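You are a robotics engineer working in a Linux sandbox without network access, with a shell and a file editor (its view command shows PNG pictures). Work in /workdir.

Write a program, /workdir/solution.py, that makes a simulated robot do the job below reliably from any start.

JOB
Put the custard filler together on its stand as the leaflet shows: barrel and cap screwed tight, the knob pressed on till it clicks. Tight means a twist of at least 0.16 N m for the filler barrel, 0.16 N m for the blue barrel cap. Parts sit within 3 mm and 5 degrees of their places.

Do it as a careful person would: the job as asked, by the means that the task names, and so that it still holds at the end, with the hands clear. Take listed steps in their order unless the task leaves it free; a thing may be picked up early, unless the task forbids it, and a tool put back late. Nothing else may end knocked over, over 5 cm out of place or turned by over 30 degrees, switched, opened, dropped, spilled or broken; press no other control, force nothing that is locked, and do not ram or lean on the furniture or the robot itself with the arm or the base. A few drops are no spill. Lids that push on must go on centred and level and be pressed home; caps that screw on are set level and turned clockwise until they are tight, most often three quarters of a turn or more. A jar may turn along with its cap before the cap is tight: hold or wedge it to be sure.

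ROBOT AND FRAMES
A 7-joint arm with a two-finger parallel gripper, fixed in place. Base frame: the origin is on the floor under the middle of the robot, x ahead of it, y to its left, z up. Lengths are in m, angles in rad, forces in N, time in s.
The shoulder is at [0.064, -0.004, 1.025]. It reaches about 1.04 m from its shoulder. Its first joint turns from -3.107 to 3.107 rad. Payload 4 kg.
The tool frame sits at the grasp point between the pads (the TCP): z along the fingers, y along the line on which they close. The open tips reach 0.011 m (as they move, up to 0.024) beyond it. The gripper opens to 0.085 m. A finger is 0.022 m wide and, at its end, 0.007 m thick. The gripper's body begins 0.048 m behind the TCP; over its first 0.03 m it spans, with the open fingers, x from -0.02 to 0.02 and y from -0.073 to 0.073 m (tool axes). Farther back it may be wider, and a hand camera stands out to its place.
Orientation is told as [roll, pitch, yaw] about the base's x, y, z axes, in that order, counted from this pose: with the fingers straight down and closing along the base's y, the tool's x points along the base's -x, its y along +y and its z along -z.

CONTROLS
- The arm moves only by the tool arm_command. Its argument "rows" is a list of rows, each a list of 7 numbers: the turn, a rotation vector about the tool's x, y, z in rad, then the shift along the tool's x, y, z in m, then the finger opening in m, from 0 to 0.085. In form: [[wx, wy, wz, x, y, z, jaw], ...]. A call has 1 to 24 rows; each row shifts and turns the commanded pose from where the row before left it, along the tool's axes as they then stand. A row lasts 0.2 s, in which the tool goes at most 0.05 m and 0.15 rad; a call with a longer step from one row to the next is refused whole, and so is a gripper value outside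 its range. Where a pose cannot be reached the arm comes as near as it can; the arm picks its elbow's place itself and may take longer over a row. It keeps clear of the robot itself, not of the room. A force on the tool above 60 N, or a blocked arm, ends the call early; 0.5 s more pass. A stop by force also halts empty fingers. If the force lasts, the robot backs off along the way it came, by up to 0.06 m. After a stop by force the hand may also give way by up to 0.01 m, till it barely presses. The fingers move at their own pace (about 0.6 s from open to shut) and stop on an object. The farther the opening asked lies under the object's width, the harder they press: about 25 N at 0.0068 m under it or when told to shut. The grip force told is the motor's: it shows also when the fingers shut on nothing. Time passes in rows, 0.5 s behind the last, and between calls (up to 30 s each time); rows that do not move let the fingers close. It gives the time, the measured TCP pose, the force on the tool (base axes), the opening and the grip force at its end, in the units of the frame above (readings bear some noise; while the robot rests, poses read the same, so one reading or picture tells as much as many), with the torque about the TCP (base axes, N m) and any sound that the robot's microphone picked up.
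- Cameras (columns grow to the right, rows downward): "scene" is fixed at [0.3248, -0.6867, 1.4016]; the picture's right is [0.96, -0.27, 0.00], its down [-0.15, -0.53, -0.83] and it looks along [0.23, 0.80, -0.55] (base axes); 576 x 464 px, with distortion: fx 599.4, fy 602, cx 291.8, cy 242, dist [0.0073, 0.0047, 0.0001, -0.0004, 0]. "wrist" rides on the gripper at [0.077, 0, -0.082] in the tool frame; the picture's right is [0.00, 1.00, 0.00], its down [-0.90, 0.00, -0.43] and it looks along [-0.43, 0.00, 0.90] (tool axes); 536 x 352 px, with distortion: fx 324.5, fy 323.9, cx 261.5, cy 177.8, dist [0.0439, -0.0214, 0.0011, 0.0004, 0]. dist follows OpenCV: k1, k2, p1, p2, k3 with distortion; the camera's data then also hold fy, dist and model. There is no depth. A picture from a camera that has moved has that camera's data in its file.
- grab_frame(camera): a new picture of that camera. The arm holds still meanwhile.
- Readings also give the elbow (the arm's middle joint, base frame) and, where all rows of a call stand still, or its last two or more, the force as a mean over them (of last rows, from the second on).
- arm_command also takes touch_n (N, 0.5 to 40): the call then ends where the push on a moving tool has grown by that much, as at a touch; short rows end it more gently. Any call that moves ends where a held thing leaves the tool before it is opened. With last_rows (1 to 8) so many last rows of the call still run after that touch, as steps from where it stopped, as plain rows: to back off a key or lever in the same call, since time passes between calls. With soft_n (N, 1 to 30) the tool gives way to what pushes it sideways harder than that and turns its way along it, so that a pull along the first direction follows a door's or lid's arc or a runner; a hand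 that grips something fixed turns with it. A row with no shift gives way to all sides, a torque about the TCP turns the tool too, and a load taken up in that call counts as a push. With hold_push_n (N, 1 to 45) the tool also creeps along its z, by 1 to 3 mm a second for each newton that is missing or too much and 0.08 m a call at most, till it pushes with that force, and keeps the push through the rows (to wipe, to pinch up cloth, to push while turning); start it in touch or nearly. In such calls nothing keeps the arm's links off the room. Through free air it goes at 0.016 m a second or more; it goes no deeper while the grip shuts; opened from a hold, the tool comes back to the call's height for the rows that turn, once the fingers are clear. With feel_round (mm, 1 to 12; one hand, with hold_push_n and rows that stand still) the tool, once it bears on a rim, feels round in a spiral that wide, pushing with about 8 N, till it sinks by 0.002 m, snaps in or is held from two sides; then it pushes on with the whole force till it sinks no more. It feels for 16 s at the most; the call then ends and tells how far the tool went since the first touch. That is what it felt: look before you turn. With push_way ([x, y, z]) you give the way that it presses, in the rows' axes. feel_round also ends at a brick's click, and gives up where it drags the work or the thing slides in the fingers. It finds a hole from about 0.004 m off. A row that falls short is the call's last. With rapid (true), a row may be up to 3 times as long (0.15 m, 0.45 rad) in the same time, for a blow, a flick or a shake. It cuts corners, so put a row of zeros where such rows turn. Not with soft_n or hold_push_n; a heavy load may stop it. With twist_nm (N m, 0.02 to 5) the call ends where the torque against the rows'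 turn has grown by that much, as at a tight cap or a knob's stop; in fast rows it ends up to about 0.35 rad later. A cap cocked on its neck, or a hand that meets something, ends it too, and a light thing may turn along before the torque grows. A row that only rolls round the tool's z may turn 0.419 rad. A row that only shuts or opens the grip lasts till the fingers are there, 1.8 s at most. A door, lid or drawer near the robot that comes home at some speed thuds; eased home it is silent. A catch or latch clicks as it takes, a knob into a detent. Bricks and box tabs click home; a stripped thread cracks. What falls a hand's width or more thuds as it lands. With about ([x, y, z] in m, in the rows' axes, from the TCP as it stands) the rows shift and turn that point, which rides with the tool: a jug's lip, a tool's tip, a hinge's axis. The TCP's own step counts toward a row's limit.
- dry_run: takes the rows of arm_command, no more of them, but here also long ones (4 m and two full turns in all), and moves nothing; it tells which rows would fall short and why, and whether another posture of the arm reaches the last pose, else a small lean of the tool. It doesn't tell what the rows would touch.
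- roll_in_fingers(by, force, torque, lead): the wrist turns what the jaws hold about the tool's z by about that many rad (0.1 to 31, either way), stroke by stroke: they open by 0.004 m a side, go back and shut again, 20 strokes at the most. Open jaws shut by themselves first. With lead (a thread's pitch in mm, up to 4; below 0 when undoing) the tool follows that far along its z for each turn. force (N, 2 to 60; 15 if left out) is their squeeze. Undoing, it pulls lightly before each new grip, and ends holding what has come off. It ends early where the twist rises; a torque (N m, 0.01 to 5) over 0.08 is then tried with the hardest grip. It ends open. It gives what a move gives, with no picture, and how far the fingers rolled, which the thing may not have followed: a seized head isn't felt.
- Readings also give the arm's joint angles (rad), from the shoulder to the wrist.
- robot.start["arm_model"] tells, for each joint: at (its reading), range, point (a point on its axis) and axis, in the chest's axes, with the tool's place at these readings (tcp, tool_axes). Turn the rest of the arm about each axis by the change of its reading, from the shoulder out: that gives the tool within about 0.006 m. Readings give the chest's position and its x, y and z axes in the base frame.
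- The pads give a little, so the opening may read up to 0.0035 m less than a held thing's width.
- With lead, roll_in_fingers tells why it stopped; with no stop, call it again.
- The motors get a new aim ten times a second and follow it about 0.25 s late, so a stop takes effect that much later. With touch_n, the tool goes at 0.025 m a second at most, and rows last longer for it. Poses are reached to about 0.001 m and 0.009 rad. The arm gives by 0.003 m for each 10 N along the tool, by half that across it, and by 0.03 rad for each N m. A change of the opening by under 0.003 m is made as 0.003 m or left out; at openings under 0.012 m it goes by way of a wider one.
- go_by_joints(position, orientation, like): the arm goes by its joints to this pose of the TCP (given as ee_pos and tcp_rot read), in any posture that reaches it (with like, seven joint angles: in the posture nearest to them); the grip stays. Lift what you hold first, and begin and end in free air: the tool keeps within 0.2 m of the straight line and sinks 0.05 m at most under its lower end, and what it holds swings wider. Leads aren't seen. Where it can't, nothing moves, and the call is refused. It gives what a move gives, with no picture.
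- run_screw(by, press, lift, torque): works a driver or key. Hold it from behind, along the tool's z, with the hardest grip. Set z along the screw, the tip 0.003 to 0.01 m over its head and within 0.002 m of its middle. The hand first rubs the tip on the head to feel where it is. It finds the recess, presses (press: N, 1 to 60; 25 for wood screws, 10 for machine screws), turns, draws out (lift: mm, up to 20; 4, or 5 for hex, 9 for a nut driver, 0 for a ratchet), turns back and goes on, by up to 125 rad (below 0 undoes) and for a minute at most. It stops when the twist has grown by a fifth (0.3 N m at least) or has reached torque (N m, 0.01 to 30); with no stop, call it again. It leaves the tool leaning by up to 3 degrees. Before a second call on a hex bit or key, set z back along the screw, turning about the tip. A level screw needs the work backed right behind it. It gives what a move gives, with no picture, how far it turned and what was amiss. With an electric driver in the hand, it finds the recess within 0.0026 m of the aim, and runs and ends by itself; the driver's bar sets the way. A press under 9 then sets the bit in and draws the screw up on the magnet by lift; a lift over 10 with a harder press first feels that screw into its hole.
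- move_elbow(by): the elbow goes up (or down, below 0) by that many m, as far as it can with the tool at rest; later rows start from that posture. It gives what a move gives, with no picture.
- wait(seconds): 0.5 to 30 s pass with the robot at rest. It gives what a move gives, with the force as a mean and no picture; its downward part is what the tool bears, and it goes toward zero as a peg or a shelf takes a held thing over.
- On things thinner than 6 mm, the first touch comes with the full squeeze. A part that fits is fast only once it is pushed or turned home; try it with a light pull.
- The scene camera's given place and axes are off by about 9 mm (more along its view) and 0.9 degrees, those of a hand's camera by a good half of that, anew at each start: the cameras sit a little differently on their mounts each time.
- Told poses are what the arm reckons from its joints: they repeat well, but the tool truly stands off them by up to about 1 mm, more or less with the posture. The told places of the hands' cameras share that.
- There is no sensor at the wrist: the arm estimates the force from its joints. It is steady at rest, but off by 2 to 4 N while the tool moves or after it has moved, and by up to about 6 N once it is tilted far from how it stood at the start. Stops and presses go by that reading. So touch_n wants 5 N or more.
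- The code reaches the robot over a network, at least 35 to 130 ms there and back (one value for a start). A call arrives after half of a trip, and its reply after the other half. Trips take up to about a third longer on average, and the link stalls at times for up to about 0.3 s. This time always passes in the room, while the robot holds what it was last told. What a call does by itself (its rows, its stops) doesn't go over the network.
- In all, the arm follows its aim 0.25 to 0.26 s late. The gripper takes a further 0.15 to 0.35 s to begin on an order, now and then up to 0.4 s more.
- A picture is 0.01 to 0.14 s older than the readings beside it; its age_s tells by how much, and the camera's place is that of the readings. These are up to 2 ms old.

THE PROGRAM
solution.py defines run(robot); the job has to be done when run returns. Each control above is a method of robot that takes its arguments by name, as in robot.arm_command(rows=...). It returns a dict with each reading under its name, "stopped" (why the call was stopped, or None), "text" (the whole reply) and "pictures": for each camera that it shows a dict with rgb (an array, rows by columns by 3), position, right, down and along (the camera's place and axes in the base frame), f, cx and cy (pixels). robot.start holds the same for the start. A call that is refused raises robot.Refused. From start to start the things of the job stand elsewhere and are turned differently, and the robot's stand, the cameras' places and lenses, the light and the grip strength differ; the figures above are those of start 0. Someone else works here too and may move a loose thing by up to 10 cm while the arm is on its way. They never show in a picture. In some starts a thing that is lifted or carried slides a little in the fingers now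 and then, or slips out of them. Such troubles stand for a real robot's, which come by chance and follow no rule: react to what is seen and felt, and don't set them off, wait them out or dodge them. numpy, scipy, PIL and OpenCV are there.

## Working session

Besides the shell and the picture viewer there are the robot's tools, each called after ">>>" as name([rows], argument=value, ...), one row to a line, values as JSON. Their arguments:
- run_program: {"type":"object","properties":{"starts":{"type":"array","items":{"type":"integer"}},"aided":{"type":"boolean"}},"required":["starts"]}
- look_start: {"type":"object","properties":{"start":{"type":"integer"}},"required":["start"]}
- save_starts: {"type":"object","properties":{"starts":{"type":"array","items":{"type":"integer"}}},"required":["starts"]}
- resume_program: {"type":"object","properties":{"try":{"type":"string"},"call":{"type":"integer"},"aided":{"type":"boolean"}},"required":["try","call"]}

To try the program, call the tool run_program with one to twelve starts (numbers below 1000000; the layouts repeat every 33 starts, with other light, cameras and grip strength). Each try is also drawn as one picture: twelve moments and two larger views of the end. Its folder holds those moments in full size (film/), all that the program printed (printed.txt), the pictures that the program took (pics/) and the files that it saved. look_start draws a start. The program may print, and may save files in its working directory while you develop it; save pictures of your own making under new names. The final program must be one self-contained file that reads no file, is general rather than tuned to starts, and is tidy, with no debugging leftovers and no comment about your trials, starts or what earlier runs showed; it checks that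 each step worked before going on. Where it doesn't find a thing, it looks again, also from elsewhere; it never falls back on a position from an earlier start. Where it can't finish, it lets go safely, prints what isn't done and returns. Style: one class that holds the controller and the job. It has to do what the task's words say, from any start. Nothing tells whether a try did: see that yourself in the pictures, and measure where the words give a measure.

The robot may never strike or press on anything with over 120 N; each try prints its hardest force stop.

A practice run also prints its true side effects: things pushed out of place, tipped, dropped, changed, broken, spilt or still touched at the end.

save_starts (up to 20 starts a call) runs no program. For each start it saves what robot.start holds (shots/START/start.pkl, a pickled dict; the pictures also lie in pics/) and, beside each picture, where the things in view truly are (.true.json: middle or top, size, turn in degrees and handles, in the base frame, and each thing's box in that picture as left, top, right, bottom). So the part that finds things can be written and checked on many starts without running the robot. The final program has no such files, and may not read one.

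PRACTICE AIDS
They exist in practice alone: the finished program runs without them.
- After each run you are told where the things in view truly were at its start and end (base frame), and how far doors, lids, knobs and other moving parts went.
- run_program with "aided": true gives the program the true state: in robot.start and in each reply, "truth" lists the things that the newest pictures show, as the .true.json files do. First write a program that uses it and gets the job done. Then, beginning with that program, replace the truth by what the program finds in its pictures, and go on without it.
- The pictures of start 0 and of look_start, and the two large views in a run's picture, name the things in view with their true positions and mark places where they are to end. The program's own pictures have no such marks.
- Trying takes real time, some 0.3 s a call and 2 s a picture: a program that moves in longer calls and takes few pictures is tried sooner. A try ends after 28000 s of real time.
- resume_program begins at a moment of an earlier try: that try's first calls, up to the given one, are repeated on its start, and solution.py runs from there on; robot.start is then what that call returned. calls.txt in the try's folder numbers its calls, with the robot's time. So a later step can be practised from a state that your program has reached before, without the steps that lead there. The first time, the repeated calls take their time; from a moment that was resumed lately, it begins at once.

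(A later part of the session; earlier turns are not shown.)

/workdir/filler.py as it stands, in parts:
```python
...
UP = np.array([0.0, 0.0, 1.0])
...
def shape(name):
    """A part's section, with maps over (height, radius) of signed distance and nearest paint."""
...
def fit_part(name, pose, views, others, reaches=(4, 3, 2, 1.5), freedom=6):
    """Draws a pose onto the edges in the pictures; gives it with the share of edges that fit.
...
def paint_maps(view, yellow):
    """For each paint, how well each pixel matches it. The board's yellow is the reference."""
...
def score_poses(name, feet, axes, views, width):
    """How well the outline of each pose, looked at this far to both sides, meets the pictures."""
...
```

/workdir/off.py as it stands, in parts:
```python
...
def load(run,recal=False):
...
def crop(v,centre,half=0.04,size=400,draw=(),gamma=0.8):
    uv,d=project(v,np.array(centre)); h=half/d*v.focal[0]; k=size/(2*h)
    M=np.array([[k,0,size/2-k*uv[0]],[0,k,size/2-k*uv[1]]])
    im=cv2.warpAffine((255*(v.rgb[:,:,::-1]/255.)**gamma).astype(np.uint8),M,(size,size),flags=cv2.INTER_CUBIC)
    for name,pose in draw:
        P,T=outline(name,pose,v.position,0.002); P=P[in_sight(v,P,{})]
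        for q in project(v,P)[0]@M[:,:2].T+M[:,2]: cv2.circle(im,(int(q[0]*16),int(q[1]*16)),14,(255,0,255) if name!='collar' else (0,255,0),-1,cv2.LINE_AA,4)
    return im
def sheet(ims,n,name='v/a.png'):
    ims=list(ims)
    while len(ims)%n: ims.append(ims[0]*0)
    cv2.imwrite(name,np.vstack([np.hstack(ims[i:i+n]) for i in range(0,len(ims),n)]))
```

```bash
cd /workdir; cut -c1-260 $(ls -d runs/* | tail -1)/log.txt | head -120
```

```text
35 t47   stand nec d[2.3 0.4 0. ] 0.0d s0.63 [0.3 0.4]
51 t82   stand nec d[-0.2 -0.1  0. ] 0.0d s0.70 [0.1 0.3]
51 t82 found ['noz 6.1mm,12d !!', 'str 0.6mm,1d', 'bar 0.4mm,1d', 'pis 1.0mm,0d', 'cap 0.5mm,4d', 'col 4.0mm,13d !!', 'kno 1.3mm,6d'] stand [0.086 0.271] nec d[-0.2 -0.1  0. ] 0.0d s0.70 board [ 0.628 -0.02 ] 0.0 0.0
63 t96   search noz 0.6mm,1d 0.81 s0.84 1.1s 3
63 t96   search bar 0.8mm,1d 0.91 s0.65 1.0s 3
63 t96 located noz 0.5mm,0d
63 t96 grip nozzle goals 1 lean 0 tilt 0 head -80 foot [ 0.     0.    53.754] open 61 0.1s
69 t106   reach noz d[ 0.3 -0.1 -0. ] 0.0d s0.87
77 t115   held ['noz d[ 0.   0.2 -0.3] 0.3d s0.73'] 0.3 noz 0.7mm,0d
77 t115   stand nec d[-0.2  0.3 -0. ] 0.0d s0.67 [-0.   0.4]
81 t124   lower nozzle True [ 0.2 -0.3  2.1] 2 calls
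92 t138 check nozzle True ['noz d[-0.1 -0.8 -0.4] 0.8d s0.80'] ([0.63, -0.021, 0.875], 0)
105 t155   search str 0.6mm,1d 1.05 s0.84 0.8s 3
105 t155 located str 0.7mm,0d
105 t155 grip strainer goals 1 lean 0 tilt 0 head -0 foot [ 0.     0.    24.754] open 61 0.6s
112 t168   reach str d[ 0.4  0.  -0. ] 0.0d s0.89
120 t178   held ['str d[0.3 0.7 0.3] 1.1d s0.82'] 1.4 str 1.6mm,0d
120 t178   stand noz d[ 0.3 -0.2 -0. ] 0.0d s0.76 [0.1 0.3]
123 t183   lower strainer True [ 0.3  0.3 -0.8] 1 calls
134 t197 check strainer True ['str d[ 0.6 -0.5 -0.2] 1.2d s0.79'] ([0.631, -0.021, 0.899], 0)
146 t211   search bar 0.8mm,0d 0.91 s0.67 1.0s 3
146 t211   search cap 0.3mm,1d 0.88 s0.89 0.7s 3
146 t211 located bar 0.8mm,0d
146 t211 NO grip barrel 1 0.4s
146 t211 grip barrel goals 4 lean -55 tilt 36 head 2 foot [37.408  0.    29.192] open 72 1.8s
152 t226   reach bar d[-0.2 -0.2 -0. ] 0.0d s0.70
160 t238   held ['bar d[ 0.7 -0.   0.7] 1.1d s0.61'] 1.1 bar 0.2mm,-1d
177 t262   search bar 0.6mm,0d 0.68 s0.68 1.1s 3
177 t262 located bar 0.5mm,0d
177 t262 grip barrel goals 1 lean 0 tilt 0 head -80 foot [ 0.     0.    87.999] open 72 0.3s
183 t271   reach bar d[-0.   0.3 -0. ] 0.0d s0.61
191 t279   held ['bar d[ 0.3  0.4 -1.3] 0.1d s0.68'] 1.4 bar 1.9mm,0d
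191 t279   stand str d[ 0.9 -0.3  0. ] 0.0d s0.79 [0.6 0.1]
194 t286   lower barrel True [-0.5  0.4 -1.4] 1 calls
205 t300 check barrel True ['bar d[-0.2  0.2 -0.9] 0.2d s0.65'] ([0.63, -0.02, 0.932], 0)
205 t300 grip barrel goals 0 lean 0 tilt 0 head -100 foot [ 0.     0.    87.999] open 72 0.2s
212 t313   reach bar d[-0.4  0.2 -0. ] 0.0d s0.68
The barrel is tight: it stood a twist of 0.62 N m.
235 t446 check barrel True ['bar d[-0.5  1.3 -0.8] 0.1d s0.69'] ([0.63, -0.019, 0.923], 0)
247 t460   search pis 0.6mm,0d 0.76 s0.84 1.4s 3
247 t460 located pis 0.5mm,0d
247 t460 grip piston goals 1 lean 0 tilt 0 head -110 foot [  0.      0.    114.639] open 34 0.4s
253 t469   reach pis d[ 0.5 -0.1 -0. ] 0.0d s0.84
262 t482   held ['pis d[ 0.7 -0.2  0.2] 0.2d s0.86'] 0.7 pis 0.2mm,0d
262 t482   stand bar d[-0.4  1.6 -0. ] 0.0d s0.57 [ 0.3 -0.1]
267 t495   lower piston True [ 0.  -0.4  0. ] 3 calls
278 t510 check piston True ['pis d[-0.1  0.2  0.3] 0.4d s0.72'] ([0.63, -0.02, 0.969], 0)
291 t525   search cap 0.5mm,5d 0.84 s0.65 1.1s 3
291 t525 located cap 0.6mm,0d
291 t525 grip cap goals 1 lean 0 tilt 0 head -70 foot [ 0.    0.   24.82] open 80 1.0s
298 t536   reach cap d[ 0.1 -0.1 -0. ] 0.0d s0.76
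307 t546   held ['cap d[-0.1  1.1 -1.7] 0.9d s0.64'] 0.9 cap 1.4mm,0d
307 t546   stand pis d[-0.1  0.3 -0. ] 0.0d s0.68 [0.3 0. ]
312 t559   lower cap True [-0.2  0.4 -1.1] 3 calls
323 t574 check cap True ['cap d[-0.3  0.5 -1.2] 0.1d s0.75'] ([0.63, -0.019, 0.978], 0)
323 t574 grip cap goals 0 lean 0 tilt 0 head -100 foot [ 0.    0.   22.32] open 80 12.9s
330 t600   reach cap d[-0.   0.4 -0. ] 0.0d s0.86
The cap is tight: it stood a twist of 0.48 N m.
353 t730 check cap True ['cap d[-0.4  0.6 -0.8] 0.4d s0.75'] ([0.63, -0.019, 0.969], 0)
366 t746   search col 3.8mm,17d !! 0.85 s0.42 1.2s 3
366 t746 located col 3.8mm,17d !!
366 t746 grip collar goals 1 lean 24 tilt 7 head -11 foot [-6.508 -0.    25.69 ] open 48 0.2s
372 t758   reach col d[-0.2 -0.2 -0. ] 0.0d s0.42
380 t768   held ['col d[ 0.3 -2.6 -2.4] 13.5d s0.47'] 6.6 col 3.3mm,-4d !!
384 t771   held ['col d[ 1.7 -1.4  1.4] 4.1d s0.75'] 3.6 col 0.7mm,-1d
384 t771   stand cap d[ 0.1  0.4 -0. ] 0.0d s0.94 [0.4 0.2]
389 t783   lower collar True [-0.4  0.3 -0.3] 3 calls
400 t798 check collar True ['col d[-0.8  0.7 -0.1] 0.7d s0.84'] ([0.629, -0.019, 0.995], 0)
412 t812   search kno 1.7mm,9d !! 0.67 s0.45 0.8s 3
412 t812 located kno 1.7mm,9d !!
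412 t812 grip knob goals 1 lean 8 tilt 1 head -31 foot [-2.783 -0.    33.424] open 62 0.1s
418 t823   reach kno d[-0.  0. -0.] 0.0d s0.47
427 t834   held ['kno d[ 0.7 -0.9 -0.8] 6.1d s0.52'] 2.9 kno 1.8mm,-2d
427 t834   stand col d[-0.6  0.3 -0. ] 0.0d s0.96 [0.  0.4]
430 t839   lower knob True [ 0.1  0.1 -3. ] 1 calls
   ! 431 heard: snap
442 t857 check knob True ['kno d[ 0.7 -0.5  0.2] 0.4d s0.66'] ([0.63, -0.02, 1.034], 0)
   ! 443 out of reach, approached as far as the arm can: row 3 (row 3: joint 6 at its end (1 is at the shoulder); short by 0.007 m and 0.035 rad)
Done: ['nozzle', 'strainer', 'barrel', 'piston', 'cap', 'collar', 'knob']
real 1226 s
```

```bash
cd /workdir; cat > t9.py <<'E'
from off import *
c,V,D=load('runs/014_start13'); c.yellow=D['yellow']; ims=[]
for e in D['events']:
    if e['name'] in('collar','knob') and e['near'] is not None:
        n=e['name']; W=[V[i] for i in e['shots']]; t=e['truth']; tp=(np.array(t['centre'])-UP*shape(n).height/2,UP)
        for v in W: v.paints=paint_maps(v,c.yellow); v.hidden=v.fingers
        tp,s=fit_part(n,tp,W,{},(2,1.5)); r=e['result'][0]
        print(n,'true sup',s,[score_poses(n,np.array([tp[0],r[0]]),np.array([tp[1],r[1]]),W,w) for w in(.003,.002,.0013,.0008)])
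        ims+=[crop(v,t['centre'],0.032,260,[(n,r)]) for v in W]+[crop(v,t['centre'],0.032,260,[(n,tp)]) for v in W]
sheet(ims,6)
E
python3 t9.py
```

```text
collar true sup 0.7924103140830994 [array([0.8694, 0.9318]), array([0.8582, 0.9147]), array([0.8007, 0.8122]), array([0.7275, 0.6959])]
knob true sup 0.6324602365493774 [array([0.7244, 0.8093]), array([0.6894, 0.7382]), array([0.6285, 0.6402]), array([0.483 , 0.5172])]
```

View /workdir/v/a.png

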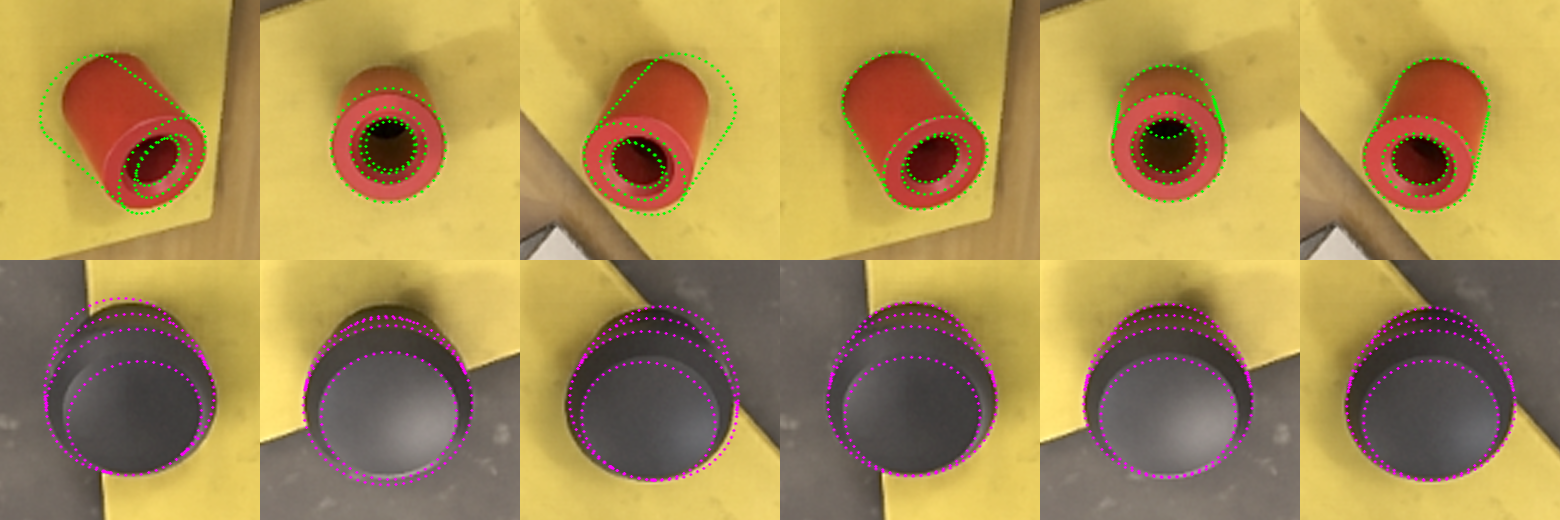

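```bash
cd /workdir; ls; wc -l src/*.py dev.py off.py; cat src/a_head.py src/b_geom.py
```

```text
__pycache__
build.sh
dev.py
dev0.py
filler.py
off.py
pics
runs
shots
solution.py
src
start0
t1.py
t2.py
t3.py
t4.py
t5.py
t6.py
t7.py
t8.py
t9.py
t_b.py
t_cal.py
t_f.py
t_h.py
v
   82 src/a_head.py
  221 src/b_geom.py
  153 src/c_vision.py
  314 src/d_fit.py
  189 src/e_ctl.py
  216 src/f_see.py
  114 src/g_plan.py
  244 src/h_job.py
   85 dev.py
   29 off.py
 1647 total
"""Puts the custard filler together on its stand.

Every part is a solid of revolution. The hand camera is calibrated at the start; parts are
then found by fitting their outlines to several pictures, stood upright where they lie or
lean, and stacked on the stand's axis in the leaflet's order. Each step is checked by sight
and feel before the next one begins.

A pose of the hand is (position, rotation matrix); a pose of a part is (foot, axis).
"""
import itertools
from functools import lru_cache
from types import SimpleNamespace

import cv2
import numpy as np
from scipy.optimize import least_squares
from scipy.spatial.transform import Rotation

MM = 0.001
UP = np.array([0.0, 0.0, 1.0])
OPEN = 0.085
TABLE_TOP = 0.8
BOARD_TOP = 0.808
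NECK_TOP = 0.886
CAMERA_PLACE = np.array([0.077, 0.0, -0.082])
CAMERA_SIGHT = np.array([-0.43, 0.0, 0.903])
FOUND = 0.5     # the least score of a part that is searched for
SEEN = 0.3      # the least share of a part's edges that shows where the part is

# Half sections in mm from the foot up: (radius, height, paint of the face that begins there).
SECTIONS = {
    "nozzle": [(0, 0, "brass"), (5, 0, "brass"), (11.5, 20, "brass"), (11.5, 36, "brass"),
               (19.5, 36, "brass"), (19.5, 44, "brass"), (11.5, 44, "brass"),
               (11.5, 49.3, "brass"), (8.2, 49.5, "brass"), (8.2, 45, "brass"), (0, 45, "brass")],
    "strainer": [(0, 8, "green"), (12.5, 8, "green"), (12.5, 0, "green"), (19.3, 0, "green"),
                 (19.3, 10.7, "green"), (13.3, 11.2, "pale"), (0, 11.2, "pale")],
    "barrel": [(22, 0, "pale"), (25, 0, "pale"), (25, 2.4, "blue"), (25, 12.7, "pale"),
               (25, 98, "pale"), (22, 98, "pale")],
    "piston": [(0, 0, "pale"), (18, 0, "pale"), (20, 2, "pale"), (20, 5, "black"),
               (20, 8.8, "pale"), (20.2, 11.7, "pale"), (6, 12, "pale"), (6, 120, "pale"),
               (4.4, 122, "pale"), (0, 122, "pale")],
    "cap": [(6.4, 15, "blue"), (25.5, 15, "blue"), (25.5, 0, "blue"), (28.7, 0, "blue"),
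            (28.9, 18.4, "blue"), (6.4, 19.2, "blue")],
    "collar": [(6.4, 2, "red"), (8.5, 0, "red"), (12.9, 0, "red"), (12.9, 32, "red"),
               (8.5, 32, "red"), (6.4, 30, "red")],
    "knob": [(0, 12, "black"), (6.3, 12, "black"), (6.3, 0, "black"), (16.8, 0, "black"),
             (16.8, 12, "black"), (19.9, 16, "black"), (19.9, 24, "black"), (15.4, 30.8, "black"),
             (0, 30.8, "black")],
    "neck": [(12.3, 0, "pale"), (20.2, 0, "pale"), (20.2, 10.7, "pale"), (19, 12, "pale"),
             (13.8, 12, "pale"), (12.4, 10.3, "pale")],
    "holder": [(12.5, 0, "none"), (16.5, 0, "none"), (16.5, 39, "none"), (12.5, 39, "none")],
}
PAINTS = ["none", "brass", "green", "blue", "red", "black", "pale"]

# The parts in the leaflet's order. In mm: the foot's height over the neck's top where the part
# first rests and where it is home, how far it may be left to drop, and the band by which it
# is gripped with that band's width. In rad: how far the hand may lean on it as it goes on,
# and its axis' angle from upright when it lies.
PARTS = {name: SimpleNamespace(rests=rests * MM, home=home * MM, drop=drop * MM, width=width * MM,
                               band=np.array(band) * MM, lean=lean, lying=lying)
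         for name, rests, home, drop, band, width, lean, lying in [
             ("nozzle", -36, -36, 12, (36, 44), 39, 1.2, 1.19),
             ("strainer", 8, 8, 2.5, (0, 11), 39, 0.45, 1.57),
             ("barrel", -3, -12, 4, (14, 97), 50, 0.45, 1.57),
             ("piston", 22, 22, 8, (14, 120), 12, 0.65, 1.69),
             ("cap", 83, 74, 3, (0, 18), 58, 0.45, 1.57),
             ("collar", 93, 93, 12, (0, 32), 26, 0.65, 1.57),
             ("knob", 136, 132, 2, (16, 24), 40, 0.45, 1.45)]}
SCREWED = ("barrel", "cap")
THREAD_PITCH_MM = 3.0
TIGHT_NM = 0.16

# Boxes, by low and high corner, in the frame of the stand (x away from the robot, z from the
# floor) and of the board, on which the leaflet and the nozzle's holder stand.
STAND_BOXES = [((-0.055, -0.075, 0.8), (0.055, 0.075, 0.814)),
               ((-0.035, -0.05, 0.8), (0.035, 0.05, 0.874))]
BOARD_BOX = ((-0.12, -0.28, 0.7), (0.12, 0.28, BOARD_TOP))
BACK_CLUTTER = ((0.15, -1.0, 0.8), (1.0, 1.0, 0.89))
LEAFLET_FOOT, LEAFLET_LEAN, LEAFLET_HALF_WIDTH, LEAFLET_TOP = 0.137, 0.46, 0.212, 1.067
HOLDER_PLACE = np.array([0.05, 0.13, BOARD_TOP])


# ---------------------------------------------------------------- geometry

def unit(v):
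    v = np.asarray(v, float)
    return v / np.maximum(np.linalg.norm(v, axis=-1, keepdims=True), 1e-12)


def turn(vector):
    """Rotation matrix of a rotation vector."""
    return cv2.Rodrigues(np.asarray(vector, float))[0]


def turn_of(matrix):
    """Rotation vector of a rotation matrix."""
    return Rotation.from_matrix(matrix).as_rotvec()


def wrap(angle):
    return (angle + np.pi) % (2 * np.pi) - np.pi


def angle_between(a, b):
    return float(np.arctan2(np.linalg.norm(np.cross(a, b)), np.dot(a, b)))


def swing(a, b):
    """The shortest rotation vector that takes direction a to direction b."""
    axis = np.cross(a, b)
    if np.linalg.norm(axis) < 1e-9:
        axis = square_to(a)
    return unit(axis) * angle_between(a, b)


def square_to(axis):
    return unit(np.cross(axis, np.eye(3)[np.argmin(np.abs(axis))]))


def hand_down(heading, lean=0.0):
    """Fingers down, the camera's side toward the heading; a lean points them that way too."""
    return turn(UP * heading) @ np.diag([1.0, -1.0, -1.0]) @ turn([0, lean, 0])


HOME = np.array([0.45, 0.0, 1.18]), hand_down(0)


def pose_to_see(target, distance, rotation):
    """The hand's pose, so turned, that has the target in the middle of the camera's picture."""
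    return target - rotation @ (CAMERA_PLACE + distance * CAMERA_SIGHT), rotation


def swing_and_heading(pose):
    """Splits a hand's rotation, counting the heading so that the wrist joint need not wrap."""
    position, rotation = pose
    lean = swing(-UP, rotation[:, 2])
    side = turn(-lean) @ rotation[:, 0]
    outward = np.arctan2(position[1], position[0])
    return lean, outward + wrap(np.arctan2(side[1], side[0]) - outward)


def poses_between(start, goal, step, turn_step):
    (lean0, heading0), (lean1, heading1) = swing_and_heading(start), swing_and_heading(goal)
    shift = goal[0] - start[0]
    angle = np.linalg.norm(lean1 - lean0) + abs(heading1 - heading0)
    count = int(np.ceil(max(np.linalg.norm(shift) / step, angle / turn_step, 1)))
    return [(start[0] + u * shift,
             turn(lean0 + u * (lean1 - lean0)) @ hand_down(heading0 + u * (heading1 - heading0)))
            for u in np.arange(1, count + 1) / count]


def rows_through(start, poses, jaw):
    return [[*map(float, turn_of(r0.T @ r1)), *map(float, r0.T @ (p1 - p0)), float(jaw)]
            for (p0, r0), (p1, r1) in zip([start] + poses, poses)]


def to_base(hand, part_pose):
    return hand[0] + hand[1] @ part_pose[0], hand[1] @ part_pose[1]


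def to_hand(hand, part_pose):
    return hand[1].T @ (part_pose[0] - hand[0]), hand[1].T @ part_pose[1]


# ---------------------------------------------------------------- solids

@lru_cache(maxsize=None)
def shape(name):
    """A part's section, with maps over (height, radius) of signed distance and nearest paint."""
    corners = np.array([corner[:2] for corner in SECTIONS[name]]) * MM
    paints = np.array([PAINTS.index(corner[2]) for corner in SECTIONS[name]])
    radius, height = corners.max(0)
    cell, rim = 0.25 * MM, 0.01
    grid = np.stack(np.meshgrid(np.arange(0, radius + rim, cell),
                                np.arange(-rim, height + rim, cell)), -1)
    distances, inside = [], np.zeros(grid.shape[:2], bool)
    for a, b in zip(corners, np.roll(corners, -1, 0)):
        along = np.clip((grid - a) @ (b - a) / np.sum((b - a) ** 2), 0, 1)
        distance = np.linalg.norm(grid - a - along[..., None] * (b - a), axis=-1)
        distances.append(distance + (a[0] == b[0] == 0))
        if a[1] != b[1]:
            crossing = a[0] + (grid[..., 1] - a[1]) * (b[0] - a[0]) / (b[1] - a[1])
            inside ^= ((a[1] > grid[..., 1]) != (b[1] > grid[..., 1])) & (grid[..., 0] < crossing)
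    return SimpleNamespace(corners=corners, radius=radius, height=height, cell=cell, rim=rim,
                           distance=np.min(distances, 0) * np.where(inside, -1, 1),
                           paint=paints[np.argmin(distances, 0)], paints=paints)


def section_lookup(name, radius, height):
    """Signed distance to the part, and the paint there, at places in its own section."""
    s = shape(name)
    r = np.minimum(radius, s.radius + s.rim - 2 * s.cell)
    z = np.clip(height, -s.rim, s.height + s.rim - 2 * s.cell)
    index = ((z + s.rim) / s.cell + 0.5).astype(int), (r / s.cell + 0.5).astype(int)
    return s.distance[index] + np.hypot(radius - r, height - z), s.paint[index]


def part_distance(points, name, pose):
    offset = points - pose[0]
    height = offset @ pose[1]
    radius = np.sqrt(np.maximum(np.sum(offset ** 2, -1) - height ** 2, 0))
    return section_lookup(name, radius, height)[0]


def box_distance(points, box):
    low, high = np.array(box)
    beyond = np.abs(points - (low + high) / 2) - (high - low) / 2
    return np.linalg.norm(np.maximum(beyond, 0), axis=-1) + np.minimum(beyond.max(-1), 0)


def middle(name, pose):
    return pose[0] + pose[1] * shape(name).height / 2


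def part_points(name, pose, spacing=0.006):
    """Points all over a part's surface."""
    corners = shape(name).corners
    section = np.vstack([np.linspace(a, b, int(np.linalg.norm(b - a) / spacing) + 1, False)
                         for a, b in zip(corners, np.roll(corners, -1, 0))])
    x = square_to(pose[1])
    angles = np.linspace(0, 2 * np.pi, 20, False)[:, None]
    spokes = np.cos(angles) * x + np.sin(angles) * np.cross(pose[1], x)
    points = section[:, :1, None] * spokes + section[:, 1:, None] * pose[1]
    return pose[0] + points.reshape(-1, 3)


def tip_reach(opening):
    """How far the finger tips stand beyond the TCP; they swing on parallel links."""
    return np.sqrt(0.05715 ** 2 - (opening / 2 - 0.0049) ** 2) - 0.0325


def finger_boxes(opening):
    """The pad, back and links of both fingers, in the tool's axes."""
    y, tip = opening / 2, tip_reach(opening)
    boxes = [((-0.011, y, tip - 0.0375), (0.011, y + 0.007, tip)),
             ((-0.011, y + 0.007, tip - 0.022), (0.011, y + 0.013, tip - 0.007)),
             ((-0.0135, y + 0.005, tip - 0.04), (0.0135, y + 0.019, tip - 0.022)),
             ((-0.0135, y + 0.003, tip - 0.052), (0.0135, y + 0.028, tip - 0.04))]
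    for u in (0.0, 0.25, 0.5, 0.75):
        z = (tip - 0.04) * (1 - u) - 0.072 * u
        inner = (y + 0.001) * (1 - u) + 0.002 * u
        boxes.append(((-0.0195, inner, z - 0.012), (0.0195, max(y + 0.031, 0.052 * u + 0.02), z)))
    mirrored = [((lo[0], -hi[1], lo[2]), (hi[0], -lo[1], hi[2])) for lo, hi in boxes]
    return boxes + mirrored


@lru_cache(maxsize=None)
def hand_points(opening_mm):
    """Points all over the fingers, palm, camera and wrist, in the tool's axes."""
    body = [((-0.02, -0.03, -0.08), (0.02, 0.03, -0.048)),
            ((-0.02, -0.068, -0.09), (0.02, 0.068, -0.065)),
            ((0.066, -0.018, -0.125), (0.11, 0.018, -0.08)),
            ((0.04, -0.008, -0.13), (0.07, 0.008, -0.105)),
            ((-0.07, -0.022, -0.128), (-0.04, 0.022, -0.068)),
            ((0.04, -0.048, -0.2), (0.088, 0.048, -0.135))]
    clouds = []
    for boxes, spacing in ((finger_boxes(opening_mm * MM), 0.006), (body, 0.011)):
        for low, high in boxes:
            ticks = [np.linspace(a, b, int((b - a) / spacing) + 2) for a, b in zip(low, high)]
            grid = np.stack(np.meshgrid(*ticks), -1).reshape(-1, 3)
            clouds.append(grid[box_distance(grid, (low, high)) > -1e-6])
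    angles = np.linspace(0, 2 * np.pi, 20, False)
    for z in np.arange(-0.078, -0.38, -0.016):
        radius = np.interp(-z, [0.078, 0.094, 0.24, 0.27], [0.036, 0.047, 0.047, 0.062])
        clouds.append(np.c_[radius * np.cos(angles), radius * np.sin(angles), np.full(20, z)])
    points = np.vstack(clouds)
    return points[np.unique(np.round(points / 0.005), axis=0, return_index=True)[1]]


# ---------------------------------------------------------------- the arm's kinematics

def arm_chain(model, joints):
    """The tool's pose and its Jacobian at these joint angles."""
    rotation, shift = np.eye(3), model.origin
    points, axes = [], []
    for point, axis, angle in zip(model.points, model.axes, joints - model.at):
        points.append(shift + rotation @ point)
        axes.append(rotation @ axis)
        rotation = rotation @ turn(axis * angle)
        shift = points[-1] - rotation @ point
    tcp = shift + rotation @ model.tcp
    jacobian = np.hstack([np.cross(axes, tcp - np.array(points)), axes]).T
    return (tcp, rotation @ model.tool), jacobian


def arm_posture(model, pose):
    """Elbow-up joint angles that reach the pose well inside their ranges, or None."""
    outward = np.arctan2(pose[0][1], pose[0][0])
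    joints = np.array([outward, 0.6, 0, 1.4, 0, 1.1, swing_and_heading(pose)[1] - outward])
    low, high = model.range[:, 0] + 0.12, model.range[:, 1] - 0.12
    low[3] = 0.35
    for _ in range(30):
        (tcp, tool), jacobian = arm_chain(model, joints)
        error = np.r_[pose[0] - tcp, cv2.Rodrigues(pose[1] @ tool.T)[0].ravel()]
        if np.abs(error).max() < 0.001:
            return joints
        jacobian[:, 2] *= 0.3
        step = jacobian.T @ np.linalg.solve(jacobian @ jacobian.T + 1e-4 * np.eye(6), error)
        step[2] *= 0.3
        joints = np.clip(joints + step / max(1, np.abs(step).max() / 0.4), low, high)
    return None
```

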